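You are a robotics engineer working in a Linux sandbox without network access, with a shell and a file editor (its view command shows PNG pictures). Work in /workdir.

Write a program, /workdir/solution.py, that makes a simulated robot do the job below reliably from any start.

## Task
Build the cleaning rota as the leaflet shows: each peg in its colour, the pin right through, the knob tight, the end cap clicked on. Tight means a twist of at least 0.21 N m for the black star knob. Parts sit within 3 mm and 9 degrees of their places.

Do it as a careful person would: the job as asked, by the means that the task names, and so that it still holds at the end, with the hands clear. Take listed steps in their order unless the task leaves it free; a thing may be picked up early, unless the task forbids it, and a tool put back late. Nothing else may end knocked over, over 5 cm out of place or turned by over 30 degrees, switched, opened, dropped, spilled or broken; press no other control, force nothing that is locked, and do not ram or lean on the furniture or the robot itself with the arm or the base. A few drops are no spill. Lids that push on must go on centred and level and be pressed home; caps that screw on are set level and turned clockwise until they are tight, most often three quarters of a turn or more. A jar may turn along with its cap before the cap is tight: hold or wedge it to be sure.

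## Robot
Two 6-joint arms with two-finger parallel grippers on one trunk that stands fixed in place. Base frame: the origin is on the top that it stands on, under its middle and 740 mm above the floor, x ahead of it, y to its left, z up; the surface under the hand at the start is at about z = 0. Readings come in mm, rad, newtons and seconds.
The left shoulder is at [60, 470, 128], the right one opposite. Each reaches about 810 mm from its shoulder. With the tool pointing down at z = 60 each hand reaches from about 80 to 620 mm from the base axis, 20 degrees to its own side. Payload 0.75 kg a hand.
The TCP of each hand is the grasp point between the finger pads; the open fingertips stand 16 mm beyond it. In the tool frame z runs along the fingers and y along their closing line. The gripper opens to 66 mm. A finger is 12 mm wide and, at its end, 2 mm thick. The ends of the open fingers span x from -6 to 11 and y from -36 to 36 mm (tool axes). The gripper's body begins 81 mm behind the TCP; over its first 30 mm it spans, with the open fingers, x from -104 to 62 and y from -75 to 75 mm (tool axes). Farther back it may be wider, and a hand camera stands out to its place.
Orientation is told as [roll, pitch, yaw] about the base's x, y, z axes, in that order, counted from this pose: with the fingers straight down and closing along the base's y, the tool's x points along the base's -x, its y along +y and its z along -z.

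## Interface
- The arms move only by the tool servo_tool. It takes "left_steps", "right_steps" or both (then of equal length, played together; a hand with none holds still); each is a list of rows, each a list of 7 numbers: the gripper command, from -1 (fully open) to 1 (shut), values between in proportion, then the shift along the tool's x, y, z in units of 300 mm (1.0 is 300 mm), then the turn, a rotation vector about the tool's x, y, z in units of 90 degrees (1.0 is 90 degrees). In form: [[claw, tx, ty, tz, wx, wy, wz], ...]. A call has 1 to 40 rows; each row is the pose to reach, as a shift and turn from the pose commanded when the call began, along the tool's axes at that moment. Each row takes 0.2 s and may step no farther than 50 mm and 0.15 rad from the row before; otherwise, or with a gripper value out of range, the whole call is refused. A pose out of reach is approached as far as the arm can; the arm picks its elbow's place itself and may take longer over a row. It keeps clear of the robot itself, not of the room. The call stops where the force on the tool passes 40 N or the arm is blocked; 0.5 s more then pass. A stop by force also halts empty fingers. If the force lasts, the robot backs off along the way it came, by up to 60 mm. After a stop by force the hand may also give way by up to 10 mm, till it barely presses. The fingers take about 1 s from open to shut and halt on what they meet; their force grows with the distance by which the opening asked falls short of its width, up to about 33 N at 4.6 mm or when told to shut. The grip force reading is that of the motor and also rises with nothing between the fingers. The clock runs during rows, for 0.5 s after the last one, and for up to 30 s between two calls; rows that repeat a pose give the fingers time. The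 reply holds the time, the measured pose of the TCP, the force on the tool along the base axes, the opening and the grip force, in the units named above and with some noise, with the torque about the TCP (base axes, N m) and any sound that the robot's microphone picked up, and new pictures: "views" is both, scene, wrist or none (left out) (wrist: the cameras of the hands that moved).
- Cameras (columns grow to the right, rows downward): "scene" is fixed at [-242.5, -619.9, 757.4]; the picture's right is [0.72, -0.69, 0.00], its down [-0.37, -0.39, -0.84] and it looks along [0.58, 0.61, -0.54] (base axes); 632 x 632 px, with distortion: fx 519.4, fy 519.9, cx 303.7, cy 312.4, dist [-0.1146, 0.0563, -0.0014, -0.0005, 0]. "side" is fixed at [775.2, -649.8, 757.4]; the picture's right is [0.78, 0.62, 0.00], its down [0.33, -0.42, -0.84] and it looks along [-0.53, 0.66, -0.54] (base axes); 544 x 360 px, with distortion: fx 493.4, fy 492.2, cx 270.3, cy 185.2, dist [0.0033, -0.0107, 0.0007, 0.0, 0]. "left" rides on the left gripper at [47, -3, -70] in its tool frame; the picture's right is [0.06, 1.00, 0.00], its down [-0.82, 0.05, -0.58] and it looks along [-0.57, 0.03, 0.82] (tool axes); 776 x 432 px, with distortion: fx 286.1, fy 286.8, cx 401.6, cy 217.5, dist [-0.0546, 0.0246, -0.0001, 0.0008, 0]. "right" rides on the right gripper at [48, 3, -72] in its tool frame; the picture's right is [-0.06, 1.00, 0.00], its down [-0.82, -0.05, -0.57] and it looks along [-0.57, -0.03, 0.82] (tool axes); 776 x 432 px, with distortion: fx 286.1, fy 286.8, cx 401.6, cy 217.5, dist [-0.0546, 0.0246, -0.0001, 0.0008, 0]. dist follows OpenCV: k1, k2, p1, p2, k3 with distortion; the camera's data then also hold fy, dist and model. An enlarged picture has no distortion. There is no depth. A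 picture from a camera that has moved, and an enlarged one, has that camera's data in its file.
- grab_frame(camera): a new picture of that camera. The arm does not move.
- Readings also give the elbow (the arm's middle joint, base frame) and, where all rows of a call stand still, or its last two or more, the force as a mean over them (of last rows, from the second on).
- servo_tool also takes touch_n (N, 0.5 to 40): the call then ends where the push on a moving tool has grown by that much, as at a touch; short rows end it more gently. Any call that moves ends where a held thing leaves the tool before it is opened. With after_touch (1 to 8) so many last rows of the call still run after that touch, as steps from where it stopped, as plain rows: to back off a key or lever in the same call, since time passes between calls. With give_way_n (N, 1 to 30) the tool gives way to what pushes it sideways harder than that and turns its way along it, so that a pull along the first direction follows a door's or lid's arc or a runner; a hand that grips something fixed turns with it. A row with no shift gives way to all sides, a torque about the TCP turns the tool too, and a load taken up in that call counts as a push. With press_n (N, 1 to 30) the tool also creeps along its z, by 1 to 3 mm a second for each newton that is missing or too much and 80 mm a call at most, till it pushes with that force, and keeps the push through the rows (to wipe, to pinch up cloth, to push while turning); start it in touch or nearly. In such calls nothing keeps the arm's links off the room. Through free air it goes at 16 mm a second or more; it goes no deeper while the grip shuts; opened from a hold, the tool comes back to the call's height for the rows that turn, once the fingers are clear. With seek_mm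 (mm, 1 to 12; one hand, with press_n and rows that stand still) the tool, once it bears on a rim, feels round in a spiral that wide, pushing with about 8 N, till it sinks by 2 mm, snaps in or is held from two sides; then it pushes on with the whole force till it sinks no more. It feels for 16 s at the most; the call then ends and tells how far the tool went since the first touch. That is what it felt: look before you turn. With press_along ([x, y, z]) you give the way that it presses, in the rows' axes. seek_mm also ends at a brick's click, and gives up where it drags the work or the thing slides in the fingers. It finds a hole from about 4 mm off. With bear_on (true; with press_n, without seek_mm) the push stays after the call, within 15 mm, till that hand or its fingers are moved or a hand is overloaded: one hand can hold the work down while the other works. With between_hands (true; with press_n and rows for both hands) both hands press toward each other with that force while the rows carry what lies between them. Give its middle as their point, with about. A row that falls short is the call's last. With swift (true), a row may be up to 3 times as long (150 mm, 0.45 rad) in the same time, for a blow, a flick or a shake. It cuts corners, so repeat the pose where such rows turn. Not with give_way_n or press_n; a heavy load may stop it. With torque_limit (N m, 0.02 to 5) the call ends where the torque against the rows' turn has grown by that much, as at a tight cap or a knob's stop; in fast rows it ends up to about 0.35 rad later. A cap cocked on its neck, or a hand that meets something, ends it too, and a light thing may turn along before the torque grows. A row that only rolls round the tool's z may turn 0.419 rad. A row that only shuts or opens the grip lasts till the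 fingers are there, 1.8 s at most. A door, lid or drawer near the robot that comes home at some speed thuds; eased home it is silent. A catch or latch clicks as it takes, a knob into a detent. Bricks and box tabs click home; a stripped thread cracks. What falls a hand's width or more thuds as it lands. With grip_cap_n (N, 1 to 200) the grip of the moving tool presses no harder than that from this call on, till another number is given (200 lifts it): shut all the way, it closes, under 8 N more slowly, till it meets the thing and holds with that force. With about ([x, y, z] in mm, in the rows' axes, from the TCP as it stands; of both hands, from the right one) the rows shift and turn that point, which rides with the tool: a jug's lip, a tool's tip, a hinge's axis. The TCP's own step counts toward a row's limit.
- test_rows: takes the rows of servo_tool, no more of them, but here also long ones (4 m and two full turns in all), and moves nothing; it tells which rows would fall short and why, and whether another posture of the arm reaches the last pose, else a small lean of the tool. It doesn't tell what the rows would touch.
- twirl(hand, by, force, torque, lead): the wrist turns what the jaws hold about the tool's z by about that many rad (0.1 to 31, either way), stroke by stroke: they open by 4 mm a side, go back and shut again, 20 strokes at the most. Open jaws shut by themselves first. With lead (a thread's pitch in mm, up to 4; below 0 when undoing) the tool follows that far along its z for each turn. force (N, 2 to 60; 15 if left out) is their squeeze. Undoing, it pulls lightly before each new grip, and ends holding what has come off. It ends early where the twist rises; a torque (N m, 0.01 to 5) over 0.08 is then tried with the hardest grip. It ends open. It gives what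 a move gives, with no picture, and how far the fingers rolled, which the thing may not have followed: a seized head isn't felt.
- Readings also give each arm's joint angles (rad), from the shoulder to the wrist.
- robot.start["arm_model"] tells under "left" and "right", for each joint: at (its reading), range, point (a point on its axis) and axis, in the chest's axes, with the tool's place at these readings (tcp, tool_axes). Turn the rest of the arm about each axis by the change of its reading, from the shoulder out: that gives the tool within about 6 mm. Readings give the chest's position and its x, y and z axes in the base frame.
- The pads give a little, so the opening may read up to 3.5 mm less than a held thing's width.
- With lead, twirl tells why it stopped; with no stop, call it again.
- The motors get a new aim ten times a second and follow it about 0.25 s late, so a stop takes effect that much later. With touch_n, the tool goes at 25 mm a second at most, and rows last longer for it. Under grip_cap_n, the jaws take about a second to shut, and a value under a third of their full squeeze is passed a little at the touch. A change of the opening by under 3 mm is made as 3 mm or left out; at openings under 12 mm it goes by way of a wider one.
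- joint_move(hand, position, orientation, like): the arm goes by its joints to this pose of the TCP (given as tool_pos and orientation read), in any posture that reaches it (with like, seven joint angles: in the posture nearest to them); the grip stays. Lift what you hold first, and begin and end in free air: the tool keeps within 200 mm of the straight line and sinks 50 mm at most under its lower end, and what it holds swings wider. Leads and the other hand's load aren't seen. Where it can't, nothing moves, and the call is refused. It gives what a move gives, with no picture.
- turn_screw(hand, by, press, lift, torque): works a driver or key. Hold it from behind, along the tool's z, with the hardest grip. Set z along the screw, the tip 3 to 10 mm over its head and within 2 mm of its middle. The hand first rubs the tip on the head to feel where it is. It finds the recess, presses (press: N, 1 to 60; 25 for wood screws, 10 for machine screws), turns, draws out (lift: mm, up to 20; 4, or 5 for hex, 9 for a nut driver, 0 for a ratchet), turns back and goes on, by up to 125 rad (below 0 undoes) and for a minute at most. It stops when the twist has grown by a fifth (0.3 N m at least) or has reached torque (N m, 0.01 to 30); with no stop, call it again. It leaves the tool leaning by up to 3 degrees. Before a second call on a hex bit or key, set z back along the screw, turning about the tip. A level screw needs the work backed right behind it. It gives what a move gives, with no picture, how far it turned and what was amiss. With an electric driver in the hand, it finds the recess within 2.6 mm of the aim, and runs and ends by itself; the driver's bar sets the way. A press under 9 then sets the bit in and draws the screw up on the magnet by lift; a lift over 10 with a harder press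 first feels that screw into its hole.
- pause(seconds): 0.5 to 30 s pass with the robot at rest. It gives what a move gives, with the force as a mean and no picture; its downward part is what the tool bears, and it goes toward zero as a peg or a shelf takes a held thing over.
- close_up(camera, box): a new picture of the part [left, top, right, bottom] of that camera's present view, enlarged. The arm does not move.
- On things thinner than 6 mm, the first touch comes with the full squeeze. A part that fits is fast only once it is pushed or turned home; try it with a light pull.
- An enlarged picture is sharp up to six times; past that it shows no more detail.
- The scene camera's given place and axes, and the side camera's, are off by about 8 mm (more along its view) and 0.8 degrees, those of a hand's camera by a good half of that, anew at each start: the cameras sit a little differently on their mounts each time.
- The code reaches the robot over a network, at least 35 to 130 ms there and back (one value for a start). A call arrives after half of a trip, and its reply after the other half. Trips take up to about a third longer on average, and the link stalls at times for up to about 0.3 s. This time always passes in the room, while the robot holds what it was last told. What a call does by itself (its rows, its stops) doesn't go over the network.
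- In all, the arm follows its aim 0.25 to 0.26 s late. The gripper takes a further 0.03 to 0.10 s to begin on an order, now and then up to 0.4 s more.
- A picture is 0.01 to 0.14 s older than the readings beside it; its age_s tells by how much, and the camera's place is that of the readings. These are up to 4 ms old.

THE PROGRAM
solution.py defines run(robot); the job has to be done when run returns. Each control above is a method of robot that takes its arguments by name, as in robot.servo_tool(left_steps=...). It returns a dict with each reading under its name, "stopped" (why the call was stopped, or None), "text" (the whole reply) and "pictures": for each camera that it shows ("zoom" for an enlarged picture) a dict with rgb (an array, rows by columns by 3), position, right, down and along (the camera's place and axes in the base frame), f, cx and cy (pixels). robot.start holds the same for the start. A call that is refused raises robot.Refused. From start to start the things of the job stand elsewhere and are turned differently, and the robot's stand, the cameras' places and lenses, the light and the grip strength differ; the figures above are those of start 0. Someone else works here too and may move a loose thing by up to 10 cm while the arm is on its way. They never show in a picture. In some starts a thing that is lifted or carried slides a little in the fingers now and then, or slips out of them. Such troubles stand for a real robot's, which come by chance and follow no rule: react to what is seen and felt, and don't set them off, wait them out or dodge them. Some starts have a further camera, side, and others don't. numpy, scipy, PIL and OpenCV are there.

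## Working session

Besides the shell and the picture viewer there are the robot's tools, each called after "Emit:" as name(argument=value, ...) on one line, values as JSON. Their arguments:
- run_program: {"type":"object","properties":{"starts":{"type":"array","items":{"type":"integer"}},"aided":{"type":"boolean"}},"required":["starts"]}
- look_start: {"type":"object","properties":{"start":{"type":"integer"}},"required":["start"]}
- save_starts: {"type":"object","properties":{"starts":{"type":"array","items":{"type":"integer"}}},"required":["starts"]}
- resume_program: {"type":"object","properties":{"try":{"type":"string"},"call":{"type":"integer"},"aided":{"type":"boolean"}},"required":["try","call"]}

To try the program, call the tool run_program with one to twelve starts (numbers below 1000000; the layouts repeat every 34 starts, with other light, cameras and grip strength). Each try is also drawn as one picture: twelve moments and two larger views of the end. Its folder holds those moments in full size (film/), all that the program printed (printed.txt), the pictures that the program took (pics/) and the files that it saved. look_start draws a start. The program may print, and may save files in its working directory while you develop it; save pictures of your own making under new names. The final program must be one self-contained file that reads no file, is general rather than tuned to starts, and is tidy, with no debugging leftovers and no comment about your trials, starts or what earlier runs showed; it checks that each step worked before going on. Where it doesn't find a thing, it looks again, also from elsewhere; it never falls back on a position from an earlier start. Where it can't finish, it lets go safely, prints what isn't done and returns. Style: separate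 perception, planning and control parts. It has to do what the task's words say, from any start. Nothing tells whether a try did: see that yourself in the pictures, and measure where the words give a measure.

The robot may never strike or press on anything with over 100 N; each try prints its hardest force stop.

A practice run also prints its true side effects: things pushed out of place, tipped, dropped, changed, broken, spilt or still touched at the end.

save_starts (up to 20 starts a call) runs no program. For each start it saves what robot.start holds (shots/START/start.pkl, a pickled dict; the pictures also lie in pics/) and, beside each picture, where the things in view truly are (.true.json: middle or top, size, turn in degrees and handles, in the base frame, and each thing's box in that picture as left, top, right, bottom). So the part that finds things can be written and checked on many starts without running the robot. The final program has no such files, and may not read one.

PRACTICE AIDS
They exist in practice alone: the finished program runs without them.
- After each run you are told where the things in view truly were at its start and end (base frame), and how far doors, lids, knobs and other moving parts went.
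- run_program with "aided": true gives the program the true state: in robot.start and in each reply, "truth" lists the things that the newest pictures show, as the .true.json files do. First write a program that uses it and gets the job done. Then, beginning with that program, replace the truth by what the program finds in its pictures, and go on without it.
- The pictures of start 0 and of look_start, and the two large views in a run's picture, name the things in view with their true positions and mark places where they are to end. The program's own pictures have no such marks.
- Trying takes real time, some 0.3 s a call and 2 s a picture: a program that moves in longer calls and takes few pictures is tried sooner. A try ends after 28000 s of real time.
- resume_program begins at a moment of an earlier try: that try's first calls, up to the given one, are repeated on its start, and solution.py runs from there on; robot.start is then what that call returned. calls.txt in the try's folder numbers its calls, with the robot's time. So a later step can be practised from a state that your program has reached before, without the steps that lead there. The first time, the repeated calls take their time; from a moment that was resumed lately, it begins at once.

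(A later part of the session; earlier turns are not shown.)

```bash
cd /workdir; cat src/20_parts.py src/25_kit.py
```

```text
# ======================================================================================
# The kit: shapes in their built attitude, with the origin at the foot of the axis
# ======================================================================================

class Solid:
    """A convex piece of a shape. Only painted pieces are looked for in pictures."""

    def __init__(self, corners, paint=None):
        self.hull, self.paint = ConvexHull(corners), paint
        self.corners = self.hull.points[self.hull.vertices]
        self.planes = np.unique(self.hull.equations.round(5), axis=0).T.astype(np.float32)

    def beyond(self, points):
        return points @ self.planes[:3] + self.planes[3]

    def hides(self, eye, points, margin):
        """Whether the piece, grown by the margin, lies between the eye and each point."""
        here, there = self.beyond(points) - margin, self.beyond(eye) - margin
        crossing = here / (here - there + 1e-9)
        return (np.where(here >= there, crossing, 0).max(1, initial=0)
                < np.where(here < there, crossing, 1).min(1, initial=1))

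    def skin(self, spacing):
        """Points all over the surface."""
        points = []
        for face in self.hull.points[self.hull.simplices]:
            a, b, c = np.roll(face, 1 - length(face - np.roll(face, -1, 0)).argmin(), 0)
            side = np.linspace(b, c, int(2 * length(c - b) / spacing) + 2)
            points.append(np.linspace(side, a, int(2 * length(side - a).max() / spacing) + 2).reshape(-1, 3))
        points = np.vstack([self.corners] + points)
        return points[np.unique(points // spacing, axis=0, return_index=True)[1]]


class Shape:
    """Convex pieces, and marks on them: anticlockwise loops, each with the paint inside it."""

    def __init__(self, solids, marks=(), spacing=3.0):
        self.solids, self.marks, self.spacing = solids, list(marks), spacing
        self.corners = np.vstack([solid.corners for solid in solids])
        self.middle = (self.corners.min(0) + self.corners.max(0)) / 2
        self.radius = length(self.corners - self.middle).max()
        self.height = self.corners[:, 2].max()

    def skin(self):
        return np.vstack([solid.skin(self.spacing) for solid in self.solids])

    def rims(self, place, project, spacing):
        """Points, directions and paints along the marks and round the painted pieces as seen."""
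        loops = [(apply(place, loop), paint) for loop, paint in self.marks]
        for solid in self.solids:
            if solid.paint:
                corners = apply(place, solid.corners)
                rim = cv2.convexHull(project(corners).astype(np.float32), None, True, False)
                loops.append((corners[rim[:, 0]], solid.paint))
        found = []
        for loop, paint in loops:
            sides = np.diff(loop, axis=0, append=loop[:1])
            run = np.r_[0, np.cumsum(length(sides))]
            count = int(min(max(run[-1] / spacing, 8), 120))
            share, side = np.modf(np.interp((np.arange(count) + 0.5) / count * run[-1], run, range(len(run))))
            side = side.astype(int)
            found.append((loop[side] + share[:, None] * sides[side], sides[side], [PAINTS.index(paint)] * count))
        return map(np.concatenate, zip(*found))

    def resting(self, tilt):
        """The pose in which the shape rests on level ground, tilted by so many degrees."""
        rotation = rot(0, np.radians(tilt))
        return pose(-(rotation @ self.middle) * [1, 1, 0] - (self.corners @ rotation[2]).min() * UP, rotation)

    def hides(self, place, eye, points, margin):
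        """Whether the shape, at this place, lies between the eye and each point."""
        middle = apply(place, self.middle) - eye
        hidden = middle @ middle - (unit(points - eye) @ middle) ** 2 < (self.radius + 2) ** 2
        if hidden.any():
            eye, points = ((spot - place[:3, 3]) @ place[:3, :3] for spot in (eye, points[hidden]))
            hidden[hidden] = np.any([solid.hides(eye, points, margin) for solid in self.solids], 0)
        return hidden


class Thing:
    def __init__(self, shape, place=np.eye(4)):
        self.shape, self.place = shape, place

    @property
    def middle(self):
        return apply(self.place, self.shape.middle)


def clearance(things, points, limit=60.0):
    """How far each point stays from the nearest of the things, up to a limit; negative inside."""
    flat = points.reshape(-1, 3)
    gaps, low, high = np.full(len(flat), limit), flat.min(0, initial=1e9), flat.max(0, initial=-1e9)
    for thing in things:
        corners = apply(thing.place, thing.shape.corners)
        first, last = corners.min(0) - limit, corners.max(0) + limit
        if (first < high).all() and (last > low).all():
            near = np.flatnonzero(flat[:, 2] < last[2])
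            for axis in (1, 0):
                near = near[abs(flat[near, axis] - (first + last)[axis] / 2) < (last - first)[axis] / 2]
            local = apply(inverse(thing.place), flat[near]).astype(np.float32)
            gaps[near] = np.min([gaps[near]] + [solid.beyond(local).max(1) for solid in thing.shape.solids], 0)
    return gaps.reshape(points.shape[:-1])


def circle(radius, z, at=(0, 0)):
    angles = np.linspace(0, 2 * np.pi, 8 * int(2.5 + radius / 8), endpoint=False)
    return rot(2, angles) @ [radius, 0, 0] + [at[0], at[1], z]


def oblong(x0, x1, y0, y1, z):
    return np.array([[x0, y0, z], [x1, y0, z], [x1, y1, z], [x0, y1, z]], float)


def lathed(profile, paint=None, at=(0, 0)):
    return Solid(np.vstack([circle(radius, z, at) for radius, z in profile]), paint)


def prism(foot, height, paint=None):
    return Solid(np.vstack([foot, foot + height * UP]), paint)


COLOURS = ["red", "orange", "yellow", "green", "blue", "purple", "black", "white"]
BOARD_TOP, DISC_TOP, POST_TOP, RACK_TOP, BLOCK_TOP = 18.0, 12.0, 110.0, 22.0, 30.0
LOCK = np.array([0.0, -33.0, 0.0])
SLOT = np.array([0.0, 123.0, BOARD_TOP])
SLOT_DEPTH = 10.0
RINGS = rot(2, np.radians(67.5 - 45 * np.arange(8))) @ [58.0, 0.0, 0.0]
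RACK_HOLES = np.array([(x, y, 6.0) for x in (-69, -23, 23, 69) for y in (-24, 24)])
ARROW = np.array([[11, 13, 0], [-11, 13, 0], [-11, -40, 0], [0, -62, 0], [11, -40, 0]], float)

BOARD = Shape(
    [prism(oblong(-115, 115, -115, 135, 0), BOARD_TOP), lathed([(4, 18), (4, 108), (3, POST_TOP)]),
     lathed([(8.5, 18), (8.5, 25)], "red", LOCK), prism(oblong(-55, 55, -7.2, 7.2, 0) + SLOT, SLOT_DEPTH)],
    [(oblong(-110, 110, -110, 110, BOARD_TOP), "cream")]
    + [(oblong(75, 106, -0.6, 0.6, BOARD_TOP) @ turn, "ink") for turn in rot(2, np.arange(8) * np.pi / 4)])
DISC = Shape(
    [lathed([(78, 0), (78, DISC_TOP)], "wood"), lathed([(15, DISC_TOP), (15, 28)])],
    [(circle(16, DISC_TOP, at), paint) for at, paint in zip(RINGS, COLOURS)]
    + [(circle(8, DISC_TOP, LOCK), "red"), (circle(4.8, 28), "ink")])
SPACER = Shape([lathed([(16, 0), (16, 8)])], [(circle(16, 8), "white"), (circle(4.7, 8), "ink")])
POINTER = Shape([prism(ARROW, 8, "red")], [(circle(4.9, 8), None), (circle(4.9, 8, LOCK), None)])
PIN = Shape([lathed([(3, 0), (4, 1.5), (4, 43)], "steel"), lathed([(8, 43), (8, 57.5), (7, 59)], "steel")])
COLLAR = Shape([lathed([(9.5, 0), (9.5, 20)], "black")], [(circle(5.4, 20), "ink")])
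KNOB = Shape([lathed([(14.6, 0), (14.6, 15)], "black")], [(circle(4.2, 15), "ink")])
CAP = Shape([lathed([(8, 0), (8, 11.4), (5.6, 15.3)], "blue")], [(circle(4.2, 0)[::-1], "ink")])
PLATE = Shape([prism(oblong(-50, 50, -3, 3, 0), 45, "teal")])
PEGS = {paint: Shape([lathed([(4.5, 0), (5.5, 1), (5.5, 16)], "wood"),
                      lathed([(10.5, 16), (10.5, 37), (9, 39)], paint)], [(circle(9, 39), None)])
        for paint in COLOURS}
RACK = Shape([prism(oblong(-90, 90, -45, 45, 0), RACK_TOP, "wood")])
STAND = Shape([prism(oblong(-58, 58, -18, 18, 0), 8, "wood"), prism(oblong(-58, 58, -7.5, 7.5, 8), 10)])
STAND_WITH_PLATE = Shape(STAND.solids + [prism(oblong(-50, 50, -3, 3, 8), 45, "teal")])
BLOCK = Shape([prism(oblong(-20, 20, -20, 20, 0), BLOCK_TOP, "wood")], [(circle(4.6, BLOCK_TOP), "ink")])

# Sections of a finger, in tool axes: z, lowest and highest x, inner and outer y past half the opening.
FINGER = np.array([[16, -3, 7, 0.5, 2.5], [0, -8, 11.5, 0.5, 8], [-25, -18, 17.5, 2.5, 19],
                   [-36, -23, 20, 3.5, 25], [-45, -28, 28, 4, 29], [-58, -28, 28, 5, 29],
                   [-74, -21, 20, 5, 29]])

PAD = np.array([2.0, 0.0, 11.0])


def finger_pieces(opening):
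    sections = np.array([[[(x, side * (y + opening / 2), z) for x in (x0, x1) for y in (y0, y1)]
                          for z, x0, x1, y0, y1 in FINGER] for side in (-1, 1)])
    return np.concatenate([sections[:, 1:], sections[:, :-1]], 2).reshape(-1, 8, 3)

SEATS = {"rack": RACK_HOLES, "stand": [8 * UP], "block": [5.5 * UP]}


@dataclasses.dataclass(eq=False)
class Part(Thing):
    name: str
    shape: Shape
    tilts: tuple = (0,)         # attitudes that it may be found in, in degrees from upright
    holder: str = None          # the holder that is made for it
    goal: tuple = (0, 0, 0)     # its built place, on the board
    entry: float = 0.0          # how far above that place it begins to engage
    drop: float = 0.0           # how far above that place it is let go
    width: float = 0.0          # between the fingers
    hold: tuple = (0, 0, 0)     # the lowest point that the fingertips reach
    pitch: int = 30             # by how many degrees the fingers may point off its axis
    yaws: tuple = ()            # the closing directions that suit it, unless it is round
    place: np.ndarray = None
    score: float = 0.0

    @property
    def postures(self):
        return [self.shape.resting(tilt) for tilt in self.tilts]


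def make_parts():
    """The parts in the leaflet's order."""
    pegs = [Part(paint + " peg", PEGS[paint], (0, 90, 180), "rack", ring + 22 * UP, entry=16, drop=1.5,
                 width=21, hold=21 * UP, pitch=180) for paint, ring in zip(COLOURS, RINGS)]
    return [
        Part("spacer", SPACER, goal=18 * UP, entry=92, drop=14, width=32, hold=1.2 * UP),
        Part("disc", DISC, goal=26 * UP, entry=84, drop=1.5, width=30, hold=14 * UP, pitch=15,
             yaws=tuple(range(0, 360, 15))),
        Part("pointer", POINTER, goal=54 * UP, entry=56, drop=1, width=22, hold=(0, -16, 1.2), yaws=(90, -90)),
        Part("pin", PIN, (84.5, 180, 38, 60), "block", LOCK + 19 * UP, entry=43, drop=3,
             width=16, hold=44.5 * UP, pitch=135),
        *pegs,
        Part("collar", COLLAR, (0, 90), goal=62 * UP, entry=48, drop=2, width=19, hold=4 * UP, pitch=135),
        Part("knob", KNOB, (0, 90), goal=82 * UP, entry=28, drop=0, width=29.5, hold=2.5 * UP, pitch=60),
        Part("cap", CAP, (0, 90, 180), goal=100 * UP, entry=10, drop=0, width=16, hold=2 * UP, pitch=135),
        Part("plate", PLATE, (0, 90), "stand", SLOT, entry=SLOT_DEPTH, drop=1,
             width=6, hold=27 * UP, pitch=45, yaws=(0, 180))]
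```

```bash
cd /workdir; cat src/30_views.py src/35_colour.py src/40_fit.py
```

```text
# ======================================================================================
# Perception: hand cameras and their calibration
# ======================================================================================

class HandModel:
    """Where a hand and its camera truly are for given joint readings."""

    SPREAD = np.r_[np.radians([1, 0.5, 0.5, 2.5, 1.5, 2.5]), np.radians([0, 0.02, 0.05, 0.1, 0.1, 0]),
                   3, 3, 6, np.radians([0.35, 0.35, 0.35]), 2, 2, 1, np.radians([0.4, 0.4, 0])]

    def __init__(self, chain, mount):
        self.chain, self.given_mount = chain, mount
        self.adjust(np.zeros(len(self.SPREAD)))

    def adjust(self, errors):
        """Takes the errors of joints, sag, camera mount and arm base, in units of SPREAD."""
        self.errors = errors
        self.offset, self.sag, shift, turn, slide, lean = np.split(errors * self.SPREAD, [6, 12, 15, 18, 21])
        self.mount = self.given_mount @ pose(shift, rot_of(turn))
        self.base = turned(pose(slide), rot_of(lean), self.chain.shoulder)

    def tool(self, angles):
        return self.base @ self.chain.forward(angles + self.offset + self.sag * self.chain.load(angles))

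    def camera(self, angles):
        return self.tool(angles) @ self.mount

    def as_read(self, shift):
        """A true shift, in the axes that the readings are given in."""
        return shift @ self.base[:3, :3] @ rot(2, self.offset[0])

    def solve(self, tool):
        angles = self.chain.solve(inverse(self.base) @ tool) - self.offset
        return angles - self.sag * self.chain.load(angles)


class View:
    """One undistorted picture of a hand's camera, with the readings it was taken at."""

    def __init__(self, picture, hand, read, opening):
        self.hand, self.read, self.opening, self.exposure = hand, read, opening, 1.0
        self.focal = np.array([picture["f"], picture.get("fy", picture["f"])])
        self.centre = np.array([picture["cx"], picture["cy"]]) - 0.5
        self.rgb = np.ascontiguousarray(picture["rgb"], np.uint8)
        self.size = np.array(self.rgb.shape[1::-1])
        if picture.get("dist") is not None:
            lens = np.vstack([np.c_[np.diag(self.focal), self.centre], UP])
            maps = cv2.initUndistortRectifyMap(lens, np.array(picture["dist"], float), None, lens,
                                               tuple(self.size), cv2.CV_32FC1)
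            self.rgb = cv2.remap(self.rgb, *maps, cv2.INTER_CUBIC, borderMode=cv2.BORDER_REPLICATE)
        self.locate()

    def locate(self):
        self.tool = self.hand.tool(self.read)
        self.camera = self.tool @ self.hand.mount
        self.eye = self.camera[:3, 3]
        fingers = self.cover(apply(self.tool, finger_pieces(self.opening)))
        self.free = cv2.dilate(fingers, None, iterations=int(2 + self.focal[0] / 200)) == 0
        self.free[[0, 1, -2, -1]] = self.free[:, [0, 1, -2, -1]] = False

    def cover(self, pieces):
        """The mask of the pixels that show these convex pieces."""
        mask = np.zeros(self.rgb.shape[:2], np.uint8)
        for corners in pieces:
            cv2.fillConvexPoly(mask, cv2.convexHull(np.rint(self.project(corners)).astype(np.int32)), 1)
        return mask

    def specks(self):
        """Rays, sizes and descriptors of the small marks in the picture."""
        sift = cv2.SIFT_create(900, contrastThreshold=0.025, enable_precise_upscale=True)
        keys, marks = sift.detectAndCompute(cv2.cvtColor(self.rgb, cv2.COLOR_RGB2GRAY),
                                            self.free.astype(np.uint8))
        spots = np.array([(*key.pt, key.size) for key in keys]).reshape(-1, 3)
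        small = spots[:, 2] < 10
        rays = self.local_rays(spots[small, :2])
        return rays, spots[small, 2] * rays[:, 2] ** 1.5, unit(np.sqrt(marks[small])) if keys else None

    def edges(self):
        """For each pixel, its edge's doubled direction, scaled up to 127 by how plain the edge is."""
        tones = np.log(cv2.GaussianBlur(self.rgb.astype(np.float32), (0, 0), 0.7) + 30)
        tones += tones - tones.mean(2, keepdims=True)
        dx, dy = (cv2.Sobel(tones, -1, *order, scale=1 / 8) for order in ((1, 0), (0, 1)))
        doubled = np.dstack([(dx * dx - dy * dy).sum(2), (2 * dx * dy).sum(2)])
        size = length(doubled)
        return (127 * doubled / (cv2.dilate(size, None) * 0.3 + size * 0.7 + 0.05 ** 2)[..., None]).astype(np.int8)

    def labels(self):
        return name_colours(self.rgb, self.hand.table * self.exposure)

    def shows(self, middle, radius):
        """About how much of a ball is in the picture and clear of the fingers."""
        around = middle + radius * np.vstack([np.zeros(3), np.eye(3), -np.eye(3)]) * 0.7
        return (read_at(self.free, self.project(around)) & (self.depth(around) > 30)).mean()

    def depth(self, points):
        return (points - self.eye) @ self.camera[:3, 2]

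    def project(self, points):
        local = (points - self.eye) @ self.camera[:3, :3]
        return local[..., :2] / np.maximum(local[..., 2:], 5.0) * self.focal + self.centre

    def local_rays(self, pixels):
        flat = (pixels - self.centre) / self.focal
        return unit(np.concatenate([flat, np.ones(flat.shape[:-1] + (1,))], -1))

    def at_height(self, pixels, z):
        rays = self.local_rays(pixels) @ self.camera[:3, :3].T
        return self.eye + rays * (z - self.eye[2]) / np.minimum(rays[..., 2:], -0.05)


class Ties:
    """Pairs of rays from two views that show the same speck of texture."""

    def __init__(self, views):
        self.views = views
        specks = [(k, *view.specks) for k, view in enumerate(views) if len(view.specks[0]) > 10]
        found = []
        for (a, rays_a, sizes_a, marks_a), (b, rays_b, sizes_b, marks_b) in itertools.combinations(specks, 2):
            if 30 < length(views[a].eye - views[b].eye) < 600:
                gap = 1 - marks_a @ marks_b.T
                best, (first, second) = gap.argmin(1), np.partition(gap, 1, axis=1)[:, :2].T
                good = (first < 0.55 * second) & (gap.argmin(0)[best] == np.arange(len(best)))
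                found.append((np.tile([a, b], (good.sum(), 1)),
                              np.stack([rays_a[good], rays_b[best[good]]], 1),
                              sizes_a[good] / sizes_b[best[good]]))
        self.which, self.rays, self.growth = map(np.concatenate, zip(*found))

    def cameras(self):
        return np.array([view.hand.camera(view.read) for view in self.views])

    def cross(self, cameras):
        """Where each pair of rays meets, by which angle they miss, how well they fix the
        point's height (rad per mm) and whether the point is believable."""
        eyes = cameras[self.which, :3, 3]
        a, b = np.einsum("nkij,nkj->kni", cameras[self.which, :3, :3], self.rays)
        base, normal = eyes[:, 1] - eyes[:, 0], np.cross(a, b)
        off_a, off_b = np.cross(base, a), np.cross(base, b)
        miss = (base * normal).sum(1) / np.hypot(length(off_a), length(off_b))
        far_a, far_b = ((off * normal).sum(1) / (normal ** 2).sum(1) for off in (off_b, off_a))
        points = (eyes.sum(1) + far_a[:, None] * a + far_b[:, None] * b) / 2
        sound = ((np.minimum(far_a, far_b) > 100) & (np.maximum(far_a, far_b) < 900) & (points[:, 2] > -80)
                 & (abs(np.log(abs(self.growth * far_a / far_b))) < 0.55))
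        return points, miss, length(normal) / np.hypot(far_a, far_b), sound


def calibrate(hands, views, board=None):
    """Fits the hand models so that all views agree with each other and with the height of the
    board's sheet. Returns the points that the views share."""
    ties, nudge = Ties(views), 1e-3

    def cross(errors):
        for hand, share in zip(hands, np.split(errors, len(hands))):
            hand.adjust(share)
        return ties.cross(ties.cameras())

    errors = np.concatenate([hand.errors for hand in hands])
    for scale in np.geomspace(0.05 if board is None else 0.004, 0.001, 7):
        points, miss, grip, sound = cross(errors)
        level = sound & (abs(points[:, 2] - BOARD_TOP) < 8) & (board is not None)
        if board is not None:
            level &= (abs(apply(inverse(board), points)[:, :2]) < 105).all(1)
        tries = [cross(errors + step) for step in nudge * np.eye(len(errors) + 1)[:, 1:]]
        tries = np.array([np.r_[t[1][sound], (grip * (t[0][:, 2] - BOARD_TOP))[level]] for t in tries])
        slopes, change = (tries[1:] - tries[0]) / nudge, 0 * errors
        for _ in range(12):
            weighted = slopes * 0.2 * scale ** 2 / (scale ** 2 + (tries[0] + change @ slopes) ** 2) ** 2
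            change = -np.linalg.solve(weighted @ slopes.T + np.eye(len(errors)), weighted @ tries[0] + errors)
        errors = errors + change
    points, miss, grip, sound = cross(errors)
    for view in views:
        view.locate()
    return points[sound & (abs(miss) < 0.0015) & (grip > 3e-4)]

# ======================================================================================
# Perception: colours
# ======================================================================================

PAINTS = COLOURS + ["grey", "table", "wood", "teal", "cream", "steel", "ink", None]
# How much a pixel that is named by one paint speaks for another; plain paints show as mere edges.
ALIKE = {"white": {"grey": 0.8}, "black": {"grey": 0.6}, "cream": {"white": 1, "grey": 0.8},
         "steel": {"white": 1, "grey": 1, "black": 0.7, "wood": 0.4}, "orange": {"wood": 0.3}, "wood": {"orange": 0.6},
         "teal": {"blue": 0.5, "black": 0.6}}
LIKENESS = np.array([[ALIKE.get(a, {}).get(b, a == b) for b in PAINTS] for a in PAINTS], np.float32)
PLAIN = np.array([paint in ("ink", None) for paint in PAINTS])
SHADE = np.array([{"ink": 1, "cream": -1}.get(paint, 0) for paint in PAINTS])


def name_colours(rgb, table):
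    """The paint of each pixel, judged against the colour that the table has for this camera."""
    balance = (np.array([0.915, 1.0, 0.885]) / table).astype(np.float32)
    red, green, blue = cv2.split(cv2.GaussianBlur(rgb * balance, (0, 0), 0.8))
    light = (red + green + blue) / 3
    warm, sunny = (red - green) / (light + 0.15), ((red + green) / 2 - blue) / (light + 0.15)
    depth, hue = cv2.cartToPolar(warm, sunny, angleInDegrees=True)
    faded = light / (light + 0.15)
    rules = [("white", rgb.min(2) > 235),
             ("table", (np.hypot(warm + 0.1 * faded, 0.7 * (sunny - 0.09 * faded)) < 0.055 * faded) & (light > 0.22)),
             ("black", (depth < 0.18) & (light < 0.55)),
             ("grey", (depth < 0.18) & (light < 0.95)),
             ("white", depth < 0.18),
             ("red", ((hue < 40) | (hue > 345)) & (depth > 0.3)),
             ("orange", (hue < 64) & (depth > 0.72)),
             ("yellow", (hue > 70) & (hue < 115) & (depth > 0.48)),
             ("wood", (hue < 115) | (hue > 345)),
             ("green", hue < 190), ("teal", hue < 233), ("blue", hue < 272)]
    return np.select([rule for _, rule in rules], [PAINTS.index(paint) for paint, _ in rules],
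                     PAINTS.index("purple")).astype(np.uint8)


def table_colour(views):
    """The commonest colour where these views meet the table."""
    pixels, colours = np.mgrid[4:views[0].size[0]:8, 4:views[0].size[1]:8].reshape(2, -1).T, []
    for view in views:
        x, y, _ = view.at_height(pixels, 0).T
        on_table = (x > 0) & (x < 480) & (y > -380) & (y < 750) & read_at(view.free, pixels)
        colours.append(read_at(cv2.blur(view.rgb, (5, 5)), pixels[on_table]))
    colours = np.vstack(colours).astype(float)
    colours = colours[(colours.min(1) > 50) & (colours.max(1) < 245)]
    tints = np.log(colours[:, ::2] / colours[:, 1:2])
    greenish = tints.sum(1) < np.percentile(tints.sum(1), 50)
    for reach in (0.1, 0.06, 0.04):
        greenish = length(tints - np.median(tints[greenish], 0)) < reach
    return np.median(colours[greenish], 0)


def read_at(image, pixels):
    """The image's values at the nearest pixels."""
    column, row = np.moveaxis(np.rint(pixels).astype(int), -1, 0)
    return image[row.clip(0, image.shape[0] - 1), column.clip(0, image.shape[1] - 1)]


# ======================================================================================
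# Perception: fitting a shape's edges to views
# ======================================================================================

class Outline:
    """Points along those edges of a shape that a view can show, with their outward normals."""

    def __init__(self, shape, place, view, screens=()):
        spacing = 3 * length(apply(place, shape.middle) - view.eye) / view.focal[0]
        points, tangents, paints = shape.rims(place, view.project, spacing)
        seen = read_at(view.free, view.project(points)) & (view.depth(points) > 30)
        seen[seen] = ~shape.hides(place, view.eye, points[seen], -0.2)
        for thing in screens:
            seen[seen] = ~thing.shape.hides(thing.place, view.eye, points[seen], 1.0)
        self.view, self.points, self.paints, self.share = view, points[seen], paints[seen], seen.mean()
        along = unit(view.project(self.points + 0.1 * unit(tangents[seen])) - view.project(self.points))
        self.normals = along[:, ::-1] * [-1, 1]

    def support(self, points):
        """From 0 to 1: how well the picture shows the right edge at each of the moved points."""
        pixels, (nx, ny) = self.view.project(points), self.normals.T
        edge = (read_at(self.view.edges, pixels) * np.c_[nx * nx - ny * ny, 2 * nx * ny]).sum(-1).clip(0) / 127
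        return (0.25 + 0.75 * edge) * (0.25 + 0.75 * self.painted(pixels))

    def painted(self, pixels):
        inside, outside = (LIKENESS[self.paints, read_at(self.view.labels, pixels + step * self.normals)]
                           for step in (-2.0, 2.5))
        return (inside - outside).clip(0) + PLAIN[self.paints]

    def offsets(self, reach):
        """How far out along its normal each edge shows in the picture, and how surely."""
        steps = np.arange(-reach - 0.5, reach + 0.6, 0.5)
        pixels = self.view.project(self.points) + steps[:, None, None] * self.normals
        across = self.normals[:, ::-1] * [-1, 1]
        profile = np.mean([cv2.remap(self.view.rgb, (pixels + k * across).astype(np.float32), None,
                                     cv2.INTER_CUBIC) for k in (-1, 0, 1)], 0)
        slope = 2 * ndimage.gaussian_filter1d(profile, 1.3, 0, 1, mode="nearest") / (profile.mean((0, 2))[:, None] + 30)
        strength = length(slope) * (slope.sum(-1) * SHADE[self.paints] >= 0)
        low, peak, high = strength[:-2], strength[1:-1], strength[2:]
        merit = ((peak > low) & (peak >= high)) * peak ** 2 / (peak ** 2 + 0.06 ** 2) \
            * (0.3 + 0.7 * self.painted(pixels[1:-1]))
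        best = (merit * np.exp(-(steps[1:-1, None] / reach) ** 2)).argmax(0), np.arange(len(self.points))
        fine = 0.25 * (high - low)[best] / np.maximum((2 * peak - low - high)[best], 1e-6)
        return steps[1:-1][best[0]] + fine.clip(-0.5, 0.5), merit[best]


class Fit:
    """Moves a shape from a guessed place to where it best matches some views. The spread tells
    how far it may shift along, and turn about, the given axes through its middle."""

    def __init__(self, shape, place, views, spread, axes=np.eye(3), screens=()):
        self.shape, self.guess, self.screens = shape, place, screens
        self.spread = np.r_[spread[:3], np.radians(spread[3:])]
        self.frame, self.twist = pose(apply(place, shape.middle), axes), np.zeros(6)
        merits = [view.shows(self.frame[:3, 3], shape.radius) / length(view.eye - self.frame[:3, 3]) for view in views]
        self.views = [views[k] for k in np.argsort(merits)[-7:]]

    def placed(self, twist):
        twist = twist * self.spread
        move = pose(twist[..., :3], Rotation.from_rotvec(twist[..., 3:]).as_matrix())
        return self.frame @ move @ inverse(self.frame) @ self.guess

    @property
    def place(self):
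        return self.placed(self.twist)

    def outlines(self):
        outlines = [Outline(self.shape, self.place, view, self.screens) for view in self.views]
        return [outline for outline in outlines if len(outline.points) > 5]

    def search(self, tries=400):
        chance = np.random.default_rng(0)
        for width in (1.0, 0.4, 0.15):
            twists = self.twist + width * np.vstack([np.zeros(6), chance.normal(size=(tries, 6))])
            moves, total = self.placed(twists) @ inverse(self.place), np.zeros(len(twists))
            for outline in self.outlines():
                total += outline.support(outline.points @ moves[:, :3, :3].transpose(0, 2, 1)
                                         + moves[:, None, :3, 3]).sum(1)
            self.twist = twists[total.argmax()] * (self.spread > 0)
        return self

    def refine(self, *close_ups):
        self.views += close_ups
        for reach in (3.5, 2.5, 2.0):
            moves = self.placed(self.twist + 1e-3 * np.eye(6)) @ inverse(self.place)
            slopes, offsets, merits = [np.zeros((0, 7))], [[]], [[]]
            for outline in self.outlines():
                pixels = outline.view.project(outline.points)
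                shifts = [outline.view.project(apply(move, outline.points)) - pixels for move in moves]
                # The last unknown is by how much blur and glare swell all the edges.
                slopes.append(np.c_[1e3 * (shifts * outline.normals).sum(-1).T, np.full(len(pixels), 0.2)])
                offset, merit = outline.offsets(reach)
                offsets.append(offset)
                merits.append(merit)
            slopes, offsets, merits = map(np.concatenate, (slopes, offsets, merits))
            change = np.zeros(7)
            for scale in (reach / 2, reach / 3, 0.6, 0.6):
                weighted = slopes.T * 3 * merits / (1 + ((offsets - slopes @ change) / scale) ** 2) ** 1.5
                change = np.linalg.solve(weighted @ slopes + np.eye(7), weighted @ offsets - np.r_[self.twist, 0])
            self.twist = self.twist + change[:6]
        outlines = self.outlines()
        self.seen = sum(outline.share for outline in outlines)
        self.score = sum(o.share * o.support(o.points).mean() for o in outlines) / (self.seen + 0.02)
        return self
```

```bash
cd /workdir; cat src/45_votes.py src/50_scene.py src/60_plan.py
```

```text
# ======================================================================================
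# Perception: searching the table
# ======================================================================================

class Votes:
    """For each cell of the space just above the table, how many views see each paint there."""

    CORNER, CELL, SIZE = np.array([-120.0, -510.0, 0.0]), np.array([3.0, 3.0, 4.0]), (290, 470, 16)

    def __init__(self, views):
        self.views, self.counts = views, np.zeros((PAINTS.index("cream"), *self.SIZE), np.uint8)
        for view in views:
            labels = np.where(view.free, view.labels + 1, 0).astype(np.uint8)
            lens = np.vstack([np.c_[np.diag(view.focal), view.centre], UP]) @ view.camera[:3, :3].T
            near = length(self.spots(0) - view.eye) < 1.9 * view.eye[2]
            for level in range(self.SIZE[2]):
                corner = self.CORNER + level * self.CELL * UP - view.eye
                mapping = lens @ np.c_[np.diag(self.CELL)[:, [1, 0]], corner]
                seen = near * cv2.warpPerspective(labels, mapping, self.SIZE[1::-1],
                                                  flags=cv2.INTER_NEAREST | cv2.WARP_INVERSE_MAP)
                cells = np.nonzero(seen)
                self.counts[(seen[cells] - 1, *cells, level)] += 1
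        self.total, self.shares = self.counts.sum(0, np.uint8), {}

    def spots(self, z):
        return np.dstack([*np.indices(self.SIZE[:2]), np.zeros(self.SIZE[:2])]) * self.CELL + self.CORNER + z * UP

    def share(self, paint):
        if paint not in self.shares:
            votes = sum(weight * count for weight, count in zip(LIKENESS[PAINTS.index(paint)], self.counts) if weight)
            self.shares[paint] = (votes / (self.total + np.float32(0.7))).astype(np.float16)
        return self.shares[paint]

    def heights(self):
        """How high things may stand, given that no view sees the table through them."""
        return self.CELL[2] * np.cumprod((self.share("table") < 0.15) & (self.total > 0), 2, np.uint8).sum(2)

    @classmethod
    def cells(cls, points):
        return np.rint((points - cls.CORNER) / cls.CELL).astype(int)

    @classmethod
    def footprint(cls, pieces):
        mask = np.zeros(cls.SIZE[:2], np.uint8)
        for corners in pieces:
            cv2.fillConvexPoly(mask, cv2.convexHull(cls.cells(corners)[:, 1::-1].astype(np.int32)), 1)
        return mask > 0

    def guesses(self, shape, posture, ground):
        """The likeliest places of a shape in a posture, best first, as (merit, place). The ground
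        gives the height of what it may rest on, and is NaN where it cannot be."""
        inset = max(2.5, shape.radius / 20)
        points, tangents, paints = shape.rims(posture, lambda spots: spots[:, :2] * [1, -1], 2.5 * inset)
        points, inward, paints = (a[~PLAIN[paints]] for a in (points, unit(np.cross(UP, tangents)), paints))
        main = np.bincount(paints).argmax()
        spots = self.blots(PAINTS[main], points[paints == main], ground)
        even = np.ptp(length(points[paints == main, :2])) < 1 and shape.radius < 50
        yaws = np.linspace(0, 2 * np.pi, 1 if even else int(3 * shape.radius / inset), endpoint=False)
        merits, strides = np.zeros((len(spots), len(yaws)), np.float32), np.array(self.total.strides)
        starts = (self.cells(spots) @ strides)[:, None]
        for sign, step in ((1, inset), (-1, -1.6 * inset)):
            for probe, paint in zip(points + step * inward, paints):
                reach = self.cells(rot(2, yaws) @ probe + self.CORNER) @ strides
                merits += sign / len(points) * self.share(PAINTS[paint]).take(starts + reach, mode="clip")
        found = []
        while len(found) < 4 and merits.max(initial=0) > 0.05:
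            spot, turn = np.unravel_index(merits.argmax(), merits.shape)
            found.append((merits[spot, turn], pose(spots[spot], rot(2, yaws[turn])) @ posture))
            merits[np.outer(length(spots - spots[spot]) < shape.radius, np.cos(yaws - yaws[turn]) > -0.5)] = 0
        return found

    def blots(self, paint, rim, ground):
        """The spots on the ground over which the paint gathers in about the size of a rim."""
        spots, size = self.spots(np.nan_to_num(ground)[..., None]), length(rim[:, :2]).mean()
        level = self.cells(spots + rim[:, 2].mean() * UP)[..., 2:].clip(0, self.SIZE[2] - 1)
        blot = np.take_along_axis(self.share(paint), level, 2)[..., 0].astype(np.float32) * (ground >= 0)
        blot = ndimage.uniform_filter(ndimage.maximum_filter(blot, 3), int(size / 2)) * (ground >= 0)
        hopeful = (blot > 0.2) & (blot > 0.8 * ndimage.maximum_filter(blot, int(size / 2)))
        return spots[ndimage.binary_dilation(hopeful, iterations=2) & (ground >= 0)]

class Scene:
    """What is known of the things on the table."""

    def __init__(self, parts, shoulders):
        self.board, self.parts = Part("board", BOARD), parts
        self.holders = [Part("rack", RACK), Part("stand", STAND), Part("block", BLOCK)]
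        self.fixed = [Thing(Shape([lathed([(48, 0), (48, 70)]), lathed([(32, 0), (32, 900)])]))]
        self.fixed += [Thing(Shape([lathed([(108, 0), (108, 25)], None, at)])) for at in shoulders]
        self.clutter, self.bare, self.tidy = [], np.zeros(Votes.SIZE[:2]), np.ones(Votes.SIZE[:2])

    def things(self, *left_out):
        return [thing for thing in [self.board, *self.holders, *self.parts, *self.fixed]
                if thing.place is not None and thing not in left_out]

    def obstacles(self, *left_out):
        return self.things(*left_out) + self.clutter

    def grounds(self, part):
        """Maps of the height of what a part may rest on, each with how likely that is."""
        table, tops = self.bare.copy(), np.full_like(self.bare, np.nan)
        for thing in self.things(part):
            if thing.shape in (BOARD, DISC, RACK):
                corners = apply(thing.place, thing.shape.solids[0].corners)
                tops[Votes.footprint([corners])] = corners[:, 2].max()
        table[tops > 0] = np.nan
        return [(table, 1.0), (tops, 0.7)] if part in self.parts else [(table, 1.0)]

    def seats(self, part):
        """The places that holders have for a part."""
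        return [holder.place @ pose(seat) for holder in self.holders
                if holder.place is not None and holder.name == part.holder for seat in SEATS[holder.name]]

    def sightings(self, part, votes):
        """Fits of the part at its likeliest places."""
        others, top, guesses, fits = self.things(part), part.shape.solids[-1], [], []
        for (ground, odds), posture in itertools.product(self.grounds(part), part.postures):
            vacant = [guess for guess in votes.guesses(part.shape, posture, ground)
                      if is_vacant(Thing(part.shape, guess[1]), others)]
            guesses += [(odds * merit * 0.85 ** rank, odds, place) for rank, (merit, place) in enumerate(vacant)]
        guesses.sort(key=lambda guess: -guess[0])
        guesses = [guess[1:] for guess in guesses[:8] if guess[0] > 0.45 * guesses[0][0]]
        guesses += [(1.25, place) for place in self.seats(part)
                    if votes.share(top.paint)[tuple(votes.cells(apply(place, top.corners.mean(0))))] > 0.1]
        for odds, place in guesses:
            fits.append(Fit(part.shape, place, votes.views, [2.5, 2.5, 0.4, 0, 0, 250 / part.shape.radius],
                            screens=neighbours(place, others)).search(200).refine())
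            fits[-1].score *= odds * min(self.tidy[tuple(votes.cells(fits[-1].frame[:3, 3])[:2])] / 0.85, 1)
        return fits

    def find(self, parts, votes, least):
        """Gives each place to the part that matches it best. Returns whether all were found."""
        for part in parts:
            part.place = None
        fits = [(part, fit) for part in parts for fit in self.sightings(part, votes)]
        self.fits = fits
        for part, fit in sorted(fits, key=lambda pair: -pair[1].score):
            if part.place is None and fit.score > least and is_vacant(fit, self.things()):
                part.place, part.score = fit.place, fit.score
        return all(part.place is not None for part in parts)

    def take_stock(self, votes):
        rack, stand, block = self.holders
        small = [part for part in self.parts if part.shape is not DISC]
        self.find([self.board, rack] + [part for part in self.parts if part not in small], votes, 0.3)
        self.map_leaflets(votes)
        stand.shape = STAND_WITH_PLATE
        self.find([stand], votes, 0.25)
        stand.shape = STAND
        self.find([block], votes, 0.3)
        self.bare[ndimage.binary_dilation(self.covered(votes, 36), iterations=2)] = np.nan
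        self.tidy = ndimage.uniform_filter(1.0 * ((votes.share("table")[..., 0] > 0.15) | self.footprints(6)), 25)
        self.find(small, votes, 0.2)
        self.map_clutter(votes)

    def footprints(self, margin):
        covered = Votes.footprint([apply(thing.place, thing.shape.corners) for thing in self.things()])
        return ndimage.binary_dilation(covered, np.ones((3, 3)), int(margin / Votes.CELL[0]))

    def covered(self, votes, width):
        """Where unknown things of at least this width hide the table."""
        cells = int(width / Votes.CELL[0])
        return ndimage.binary_opening((votes.heights() > 0) & ~self.footprints(6), np.ones((cells, cells)))

    def map_leaflets(self, votes):
        """Whatever covers the table broadly up to its far edge is taken as a sheet leaning away."""
        broad = self.covered(votes, 51)
        spots = votes.spots(0)
        far = spots[:, 0, 0] < 660
        behind = np.cumprod(broad[far][::-1], 0)[::-1]
        patches, count = ndimage.label(behind * ~behind[spots[far, 0, 0] < 430].any(0))
        for patch in range(1, count + 1):
            foot = rim_of(spots[far][patches == patch], 2)
            self.fixed.append(Thing(Shape([Solid(np.vstack([foot, foot + [173, 0, 300]]))])))
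        self.bare[Votes.footprint([thing.shape.corners for thing in self.fixed])] = np.nan

    def map_clutter(self, votes):
        heights, spots = votes.heights(), votes.spots(0)
        patches = ndimage.label(ndimage.binary_opening((heights > 6) & ~self.footprints(6), np.ones((3, 3))))[0]
        strange = np.isin(patches, patches[~self.footprints(21)]) & (patches > 0) & (spots[..., 0] > 0)
        tiles = (patches * 1e4 + spots[..., :2] // 120 @ [100, 1])[strange]
        self.clutter = [Thing(Shape([prism(rim_of(spots[strange][tiles == tile], 2),
                                           np.percentile(heights[strange][tiles == tile], 80))]))
                        for tile in np.unique(tiles)]


def rim_of(spots, margin):
    """A coarse convex outline round some spots on the table."""
    grown = (spots[:, None] + oblong(-margin, margin, -margin, margin, 0)).reshape(-1, 3)
    rim = cv2.approxPolyDP(cv2.convexHull(grown[:, :2].astype(np.float32)), 1.5, True)[:, 0]
    return np.c_[rim, np.zeros(len(rim))]


def is_vacant(thing, others):
    return clearance(others, apply(thing.place, thing.shape.solids[-1].corners.mean(0)), 5.0) > 2.5


def neighbours(place, things):
    return [thing for thing in things if length(thing.middle - place[:3, 3]) < thing.shape.radius + 110]

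# ======================================================================================
# Planning
# ======================================================================================

@functools.cache
def gripper_balls():
    """Balls that cover the shut gripper: x, y, z, radius, and the side that they open to."""
    balls = [(-55, 0, -112, 24, 0), (-84, 0, -108, 26, 0), (47, 0, -76, 19, 0), (33, 0, -92, 18, 0)]
    balls += [(x, y, -88, 17, 0) for x in (-21, -4, 12) for y in np.linspace(-66, 66, 9)]
    for piece, spacing in zip(finger_pieces(0), [3, 6, 9, 10, 10, 10] * 2):
        balls += [(*point, (spacing - 3) / 3, np.sign(point[1])) for point in Solid(piece).skin(spacing)]
    return np.array(balls)


class Body:
    """An arm with its fingers at some opening, and what it holds, among obstacles."""

    def __init__(self, hand, opening, obstacles, load=None):
        self.hand, self.obstacles, balls = hand, obstacles, gripper_balls()
        self.centres = balls[:, :3] + np.outer(balls[:, 4], [0, opening / 2, 0])
        self.radii = balls[:, 3]
        if load is not None:
            skin = apply(load.place, load.shape.skin)
            self.centres, self.radii = np.vstack([self.centres, skin]), np.r_[self.radii, np.zeros(len(skin))]

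    def reaches(self, angles):
        chain = self.hand.chain
        return (((angles > chain.low + 0.08) & (angles < chain.high - 0.08)).all(-1)
                & (abs(angles[..., 3]) < 2.0) & (angles[..., 4] > 0.3) & (chain.stretch(angles) < 0.985))

    def gap(self, angles, limit=20.0):
        """For each set of joint angles, the least gap to any obstacle, and the least to the table."""
        chain = self.hand.chain
        elbow, wrist, _, _ = chain.skeleton(angles + self.hand.offset)
        tool = self.hand.tool(angles)
        links = [np.linspace(*ends, 6, axis=1) for ends in (((chain.shoulder + elbow) / 2, elbow), (elbow, wrist),
                                                            (wrist, tool[:, :3, 3] - 135 * tool[:, :3, 2]))]
        centres = np.hstack([self.centres @ tool[:, :3, :3].transpose(0, 2, 1) + tool[:, None, :3, 3], *links])
        radii = np.r_[self.radii, np.full(18, 40)]
        gaps = [(clearance(self.obstacles, centres[:, some], limit + radii[some].max()) - radii[some]).min(1)
                for some in (radii < 5, radii >= 5)]
        return np.minimum(*gaps), (centres[..., 2] - radii).min(1)

    def strain(self, angles):
        """How awkward each posture is."""
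        return (0.1 * (angles[..., 3] / 1.2) ** 2 + 0.1 * (angles[..., 5] / 2.2) ** 4 + 0.03 / angles[..., 4] ** 2
                + 0.3 * ((self.hand.chain.stretch(angles) - 0.9).clip(0) / 0.07) ** 2)

    def rate(self, tools, rise):
        """The cost of working at each pose and coming to it from above; infinite where that fails."""
        costs, angles = np.full(tools.shape[:-2], np.inf), self.hand.solve(tools)
        above = self.hand.solve(shifted(tools, rise * UP))
        lean = np.arccos(np.clip(-tools[..., 2, 2], -1, 1))
        slant = np.arccos(tools[..., 2, :3] @ unit(self.hand.mount[:3, 3] - PAD))
        able = self.reaches(angles) & self.reaches(above) & (abs(above - angles) < 1).all(-1) & (lean < 1.1)
        able[able] = (tools[able][:, 2, :3] @ self.centres.T + tools[able][:, 2, 3:] - self.radii).min(1) > 0.2
        if able.any():
            gap = self.gap(angles[able], 12.0)[0]
            costs[able] = (self.strain(angles[able]) + 0.5 * lean[able] ** 2 + 2 * (slant[able] - 0.7).clip(0) ** 2
                           + np.where(gap > 0.3, 3 / (1 + gap.clip(0)) ** 1.5, np.inf))
        return costs

    def ladder(self, angles):
        """Postures that lead from this one upward, and then inward to a tucked one."""
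        chain, rungs = self.hand.chain, [angles]
        tool = chain.forward(angles)
        inward = unit((chain.shoulder - tool[:3, 3]) * [1, 1, 0]) * (chain.stretch(angles) > 0.6)
        for rise, retreat in ((25, 0), (60, 0), (100, 25), (160, 70)):
            rung = chain.solve(shifted(tool, rise * UP + retreat * inward))
            if self.reaches(rung) and abs(rung - rungs[-1]).max() < 1:
                rungs.append(rung)
        return rungs + [np.r_[angles[0], -0.25, 1.8, 0, 1.6, angles[5]]]

    def route(self, start, goal):
        """The cheapest joint waypoints from one posture to another, or None if all are blocked."""
        def cost(a, b, pace):
            far = length(np.subtract(*self.hand.chain.forward([a, b])[:, :3, 3])) + 60 * length(b - a)
            gap = np.minimum(*self.gap(np.linspace(a, b, int(far / pace) + 3)[1:], 30.0))
            return far * (1 + 0.03 * ((30 - gap).clip(0) ** 2).mean()) + 1e6 * (gap.min() < pace - 16)

        ups, downs = self.ladder(start), self.ladder(goal)
        climbs = [np.cumsum([0] + [cost(a, b, 14) for a, b in zip(rungs, rungs[1:])]) for rungs in (ups, downs)]
        best, route = 1e6, None
        for i, j in sorted(np.ndindex(len(ups), len(downs)), key=sum):
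            total = climbs[0][i] + climbs[1][j]
            if total < best and (total := total + cost(ups[i], downs[j], 20)) < best:
                best, route = total, ups[1:i + 1] + downs[j::-1]
        return route


def grips_of(part):
    """Poses of the tool in the part's frame. Those in a column differ only by the part's symmetry."""
    pitch = np.radians([angle for angle in PITCHES if abs(angle) <= part.pitch])
    spots = part.hold + np.outer(5 * (abs(np.cos(pitch)) + abs(np.sin(pitch))), UP)
    turns = rot(2, np.radians(part.yaws or np.arange(0, 360, 15)))[:, None] @ TOOL_DOWN @ rot(1, pitch)
    grips = pose(spots - turns @ PAD, turns)
    return grips.reshape(1, -1, 4, 4) if part.yaws else grips


PITCHES = [0] + [sign * angle for angle in (15, 28, 37, 45, 53, 90, 127, 135, 143) for sign in (1, -1)]
FINGER_ROOM = 9.0


@dataclasses.dataclass
class Transfer:
    """One arm takes a part with a grip and brings it to a place; None is its place on the board."""
    hand: HandModel
    grip: np.ndarray
    place: np.ndarray


def levelled(part, place):
    """The same place of a round part, spun so that its x axis is level."""
    if part.yaws or abs(place[2, 2]) > 0.98:
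        return place
    across = unit(np.cross(UP, place[:3, 2]))
    return pose(place[:3, 3], np.c_[across, np.cross(place[:3, 2], across), place[:3, 2]])


def rests(part, hands, obstacles):
    """Free places on the table where a part can be put down to be taken anew."""
    spots = np.mgrid[40:480:15, -200:620:15, 12:13].reshape(3, -1).T.astype(float)
    room = clearance(obstacles, spots, 90.0)
    far = [abs(length((spots - hand.chain.shoulder)[:, :2]) - 380) for hand in hands]
    chosen = []
    for reach in (far[0], far[1], *[np.maximum(*far)] * 4):
        merit = room - 0.5 * (reach - 120).clip(0) - 1e3 * (room < part.shape.radius + 5)
        for spot in chosen:
            merit -= 1e3 * (length(spots - spot) < 70)
        if merit.max() > -200:
            chosen.append(spots[merit.argmax()] * [1, 1, 0])
    postures = [posture for tilt, posture in zip(part.tilts, part.postures) if tilt == 0 or 80 < tilt <= part.pitch - 45]
    return [pose(spot, rot(2, yaw)) @ posture for spot in chosen for posture in postures
            for yaw in np.radians(np.arange(0, 360, 360 if posture[2, 2] > 0.9 and not part.yaws else 30))]


def plan_transfer(part, goal, hands, obstacles):
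    """The first move of the cheapest way to bring a part to its goal, or None if there is none."""
    grips = grips_of(part)
    bodies = [Body(hand, part.width + FINGER_ROOM, obstacles) for hand in hands]

    def rate(place, rise=45):
        return np.array([body.rate(levelled(part, place) @ grips, rise) for body in bodies])

    taking, fitting = rate(part.place), rate(shifted(goal, part.drop * UP), part.entry - part.drop + 25).min(1)
    ways = [(fitting, None)]
    if (taking.min(1) + fitting).min() > 1.3:
        places = rests(part, hands, obstacles)
        resting = np.array([rate(place).min(1) for place in places])
        onward = 1 + (resting + fitting).min((1, 2))
        onward = np.minimum(onward, 1 + ((resting[:, None] + resting).min((2, 3)) + onward).min(1))
        ways += [(cost + rest, place) for cost, rest, place in zip(resting, onward, places)]
    costs = np.array([taking + cost[:, None] for cost, _ in ways])
    way, hand, *grip = np.unravel_index(costs.argmin(), costs.shape)
    if np.isinf(costs.min()):
        return None
    transfer = Transfer(hands[hand], inverse(part.place) @ levelled(part, part.place) @ grips[tuple(grip)], ways[way][1])
    transfer.cost = costs.min()
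    return transfer


# Postures from which the hands' cameras cover the table with much overlap: bearing from the shoulder,
# distance, lean outward, lean sideways and roll of the tool (degrees and mm).
STATIONS = {
    "left": [(30, 250, 0, 0, 70), (45, 200, -15, 0, 0), (25, 360, 5, 0, 0), (15, 380, 15, 15, -70),
             (0, 300, -10, -15, 0), (-15, 390, 15, 0, 0), (-20, 240, 0, 0, -80), (-50, 200, -20, 0, 0),
             (-40, 400, 0, -15, 80), (-45, 500, 25, 0, 0), (-55, 340, -10, 15, 0), (-60, 470, 15, 0, 0),
             (-65, 430, 0, 0, -70), (-85, 300, -15, 0, 0), (-85, 420, 0, 0, 70)],
    "right": [(20, 380, 15, 0, 0), (30, 260, 0, 0, 70), (45, 220, -15, 0, 0), (42, 480, 25, 0, 0),
              (45, 400, 0, 15, -70), (55, 360, -10, -15, 0), (65, 430, 0, 0, 70), (80, 300, -15, 0, 0),
              (85, 400, 0, 0, -70)]}
PARKED = np.array([0, -0.3, 1.75, 0, 1.7, 0])


def station(chain, bearing, distance, *turns):
    bearing, lean, sideways, roll = np.radians([bearing, *turns])
    return chain.solve(pose(chain.shoulder * [1, 1, 0] + rot(2, bearing) @ [distance, 0, 255],
                            rot(2, bearing) @ rot(1, -lean) @ rot(0, sideways) @ rot(2, roll) @ TOOL_DOWN))


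def spins_of(part, place):
    """The poses that are as good as this one, given the part's symmetry."""
    return place @ pose((0, 0, 0), rot(2, np.radians(np.arange(0, 360, 360 if part.yaws else 7.5))))
```

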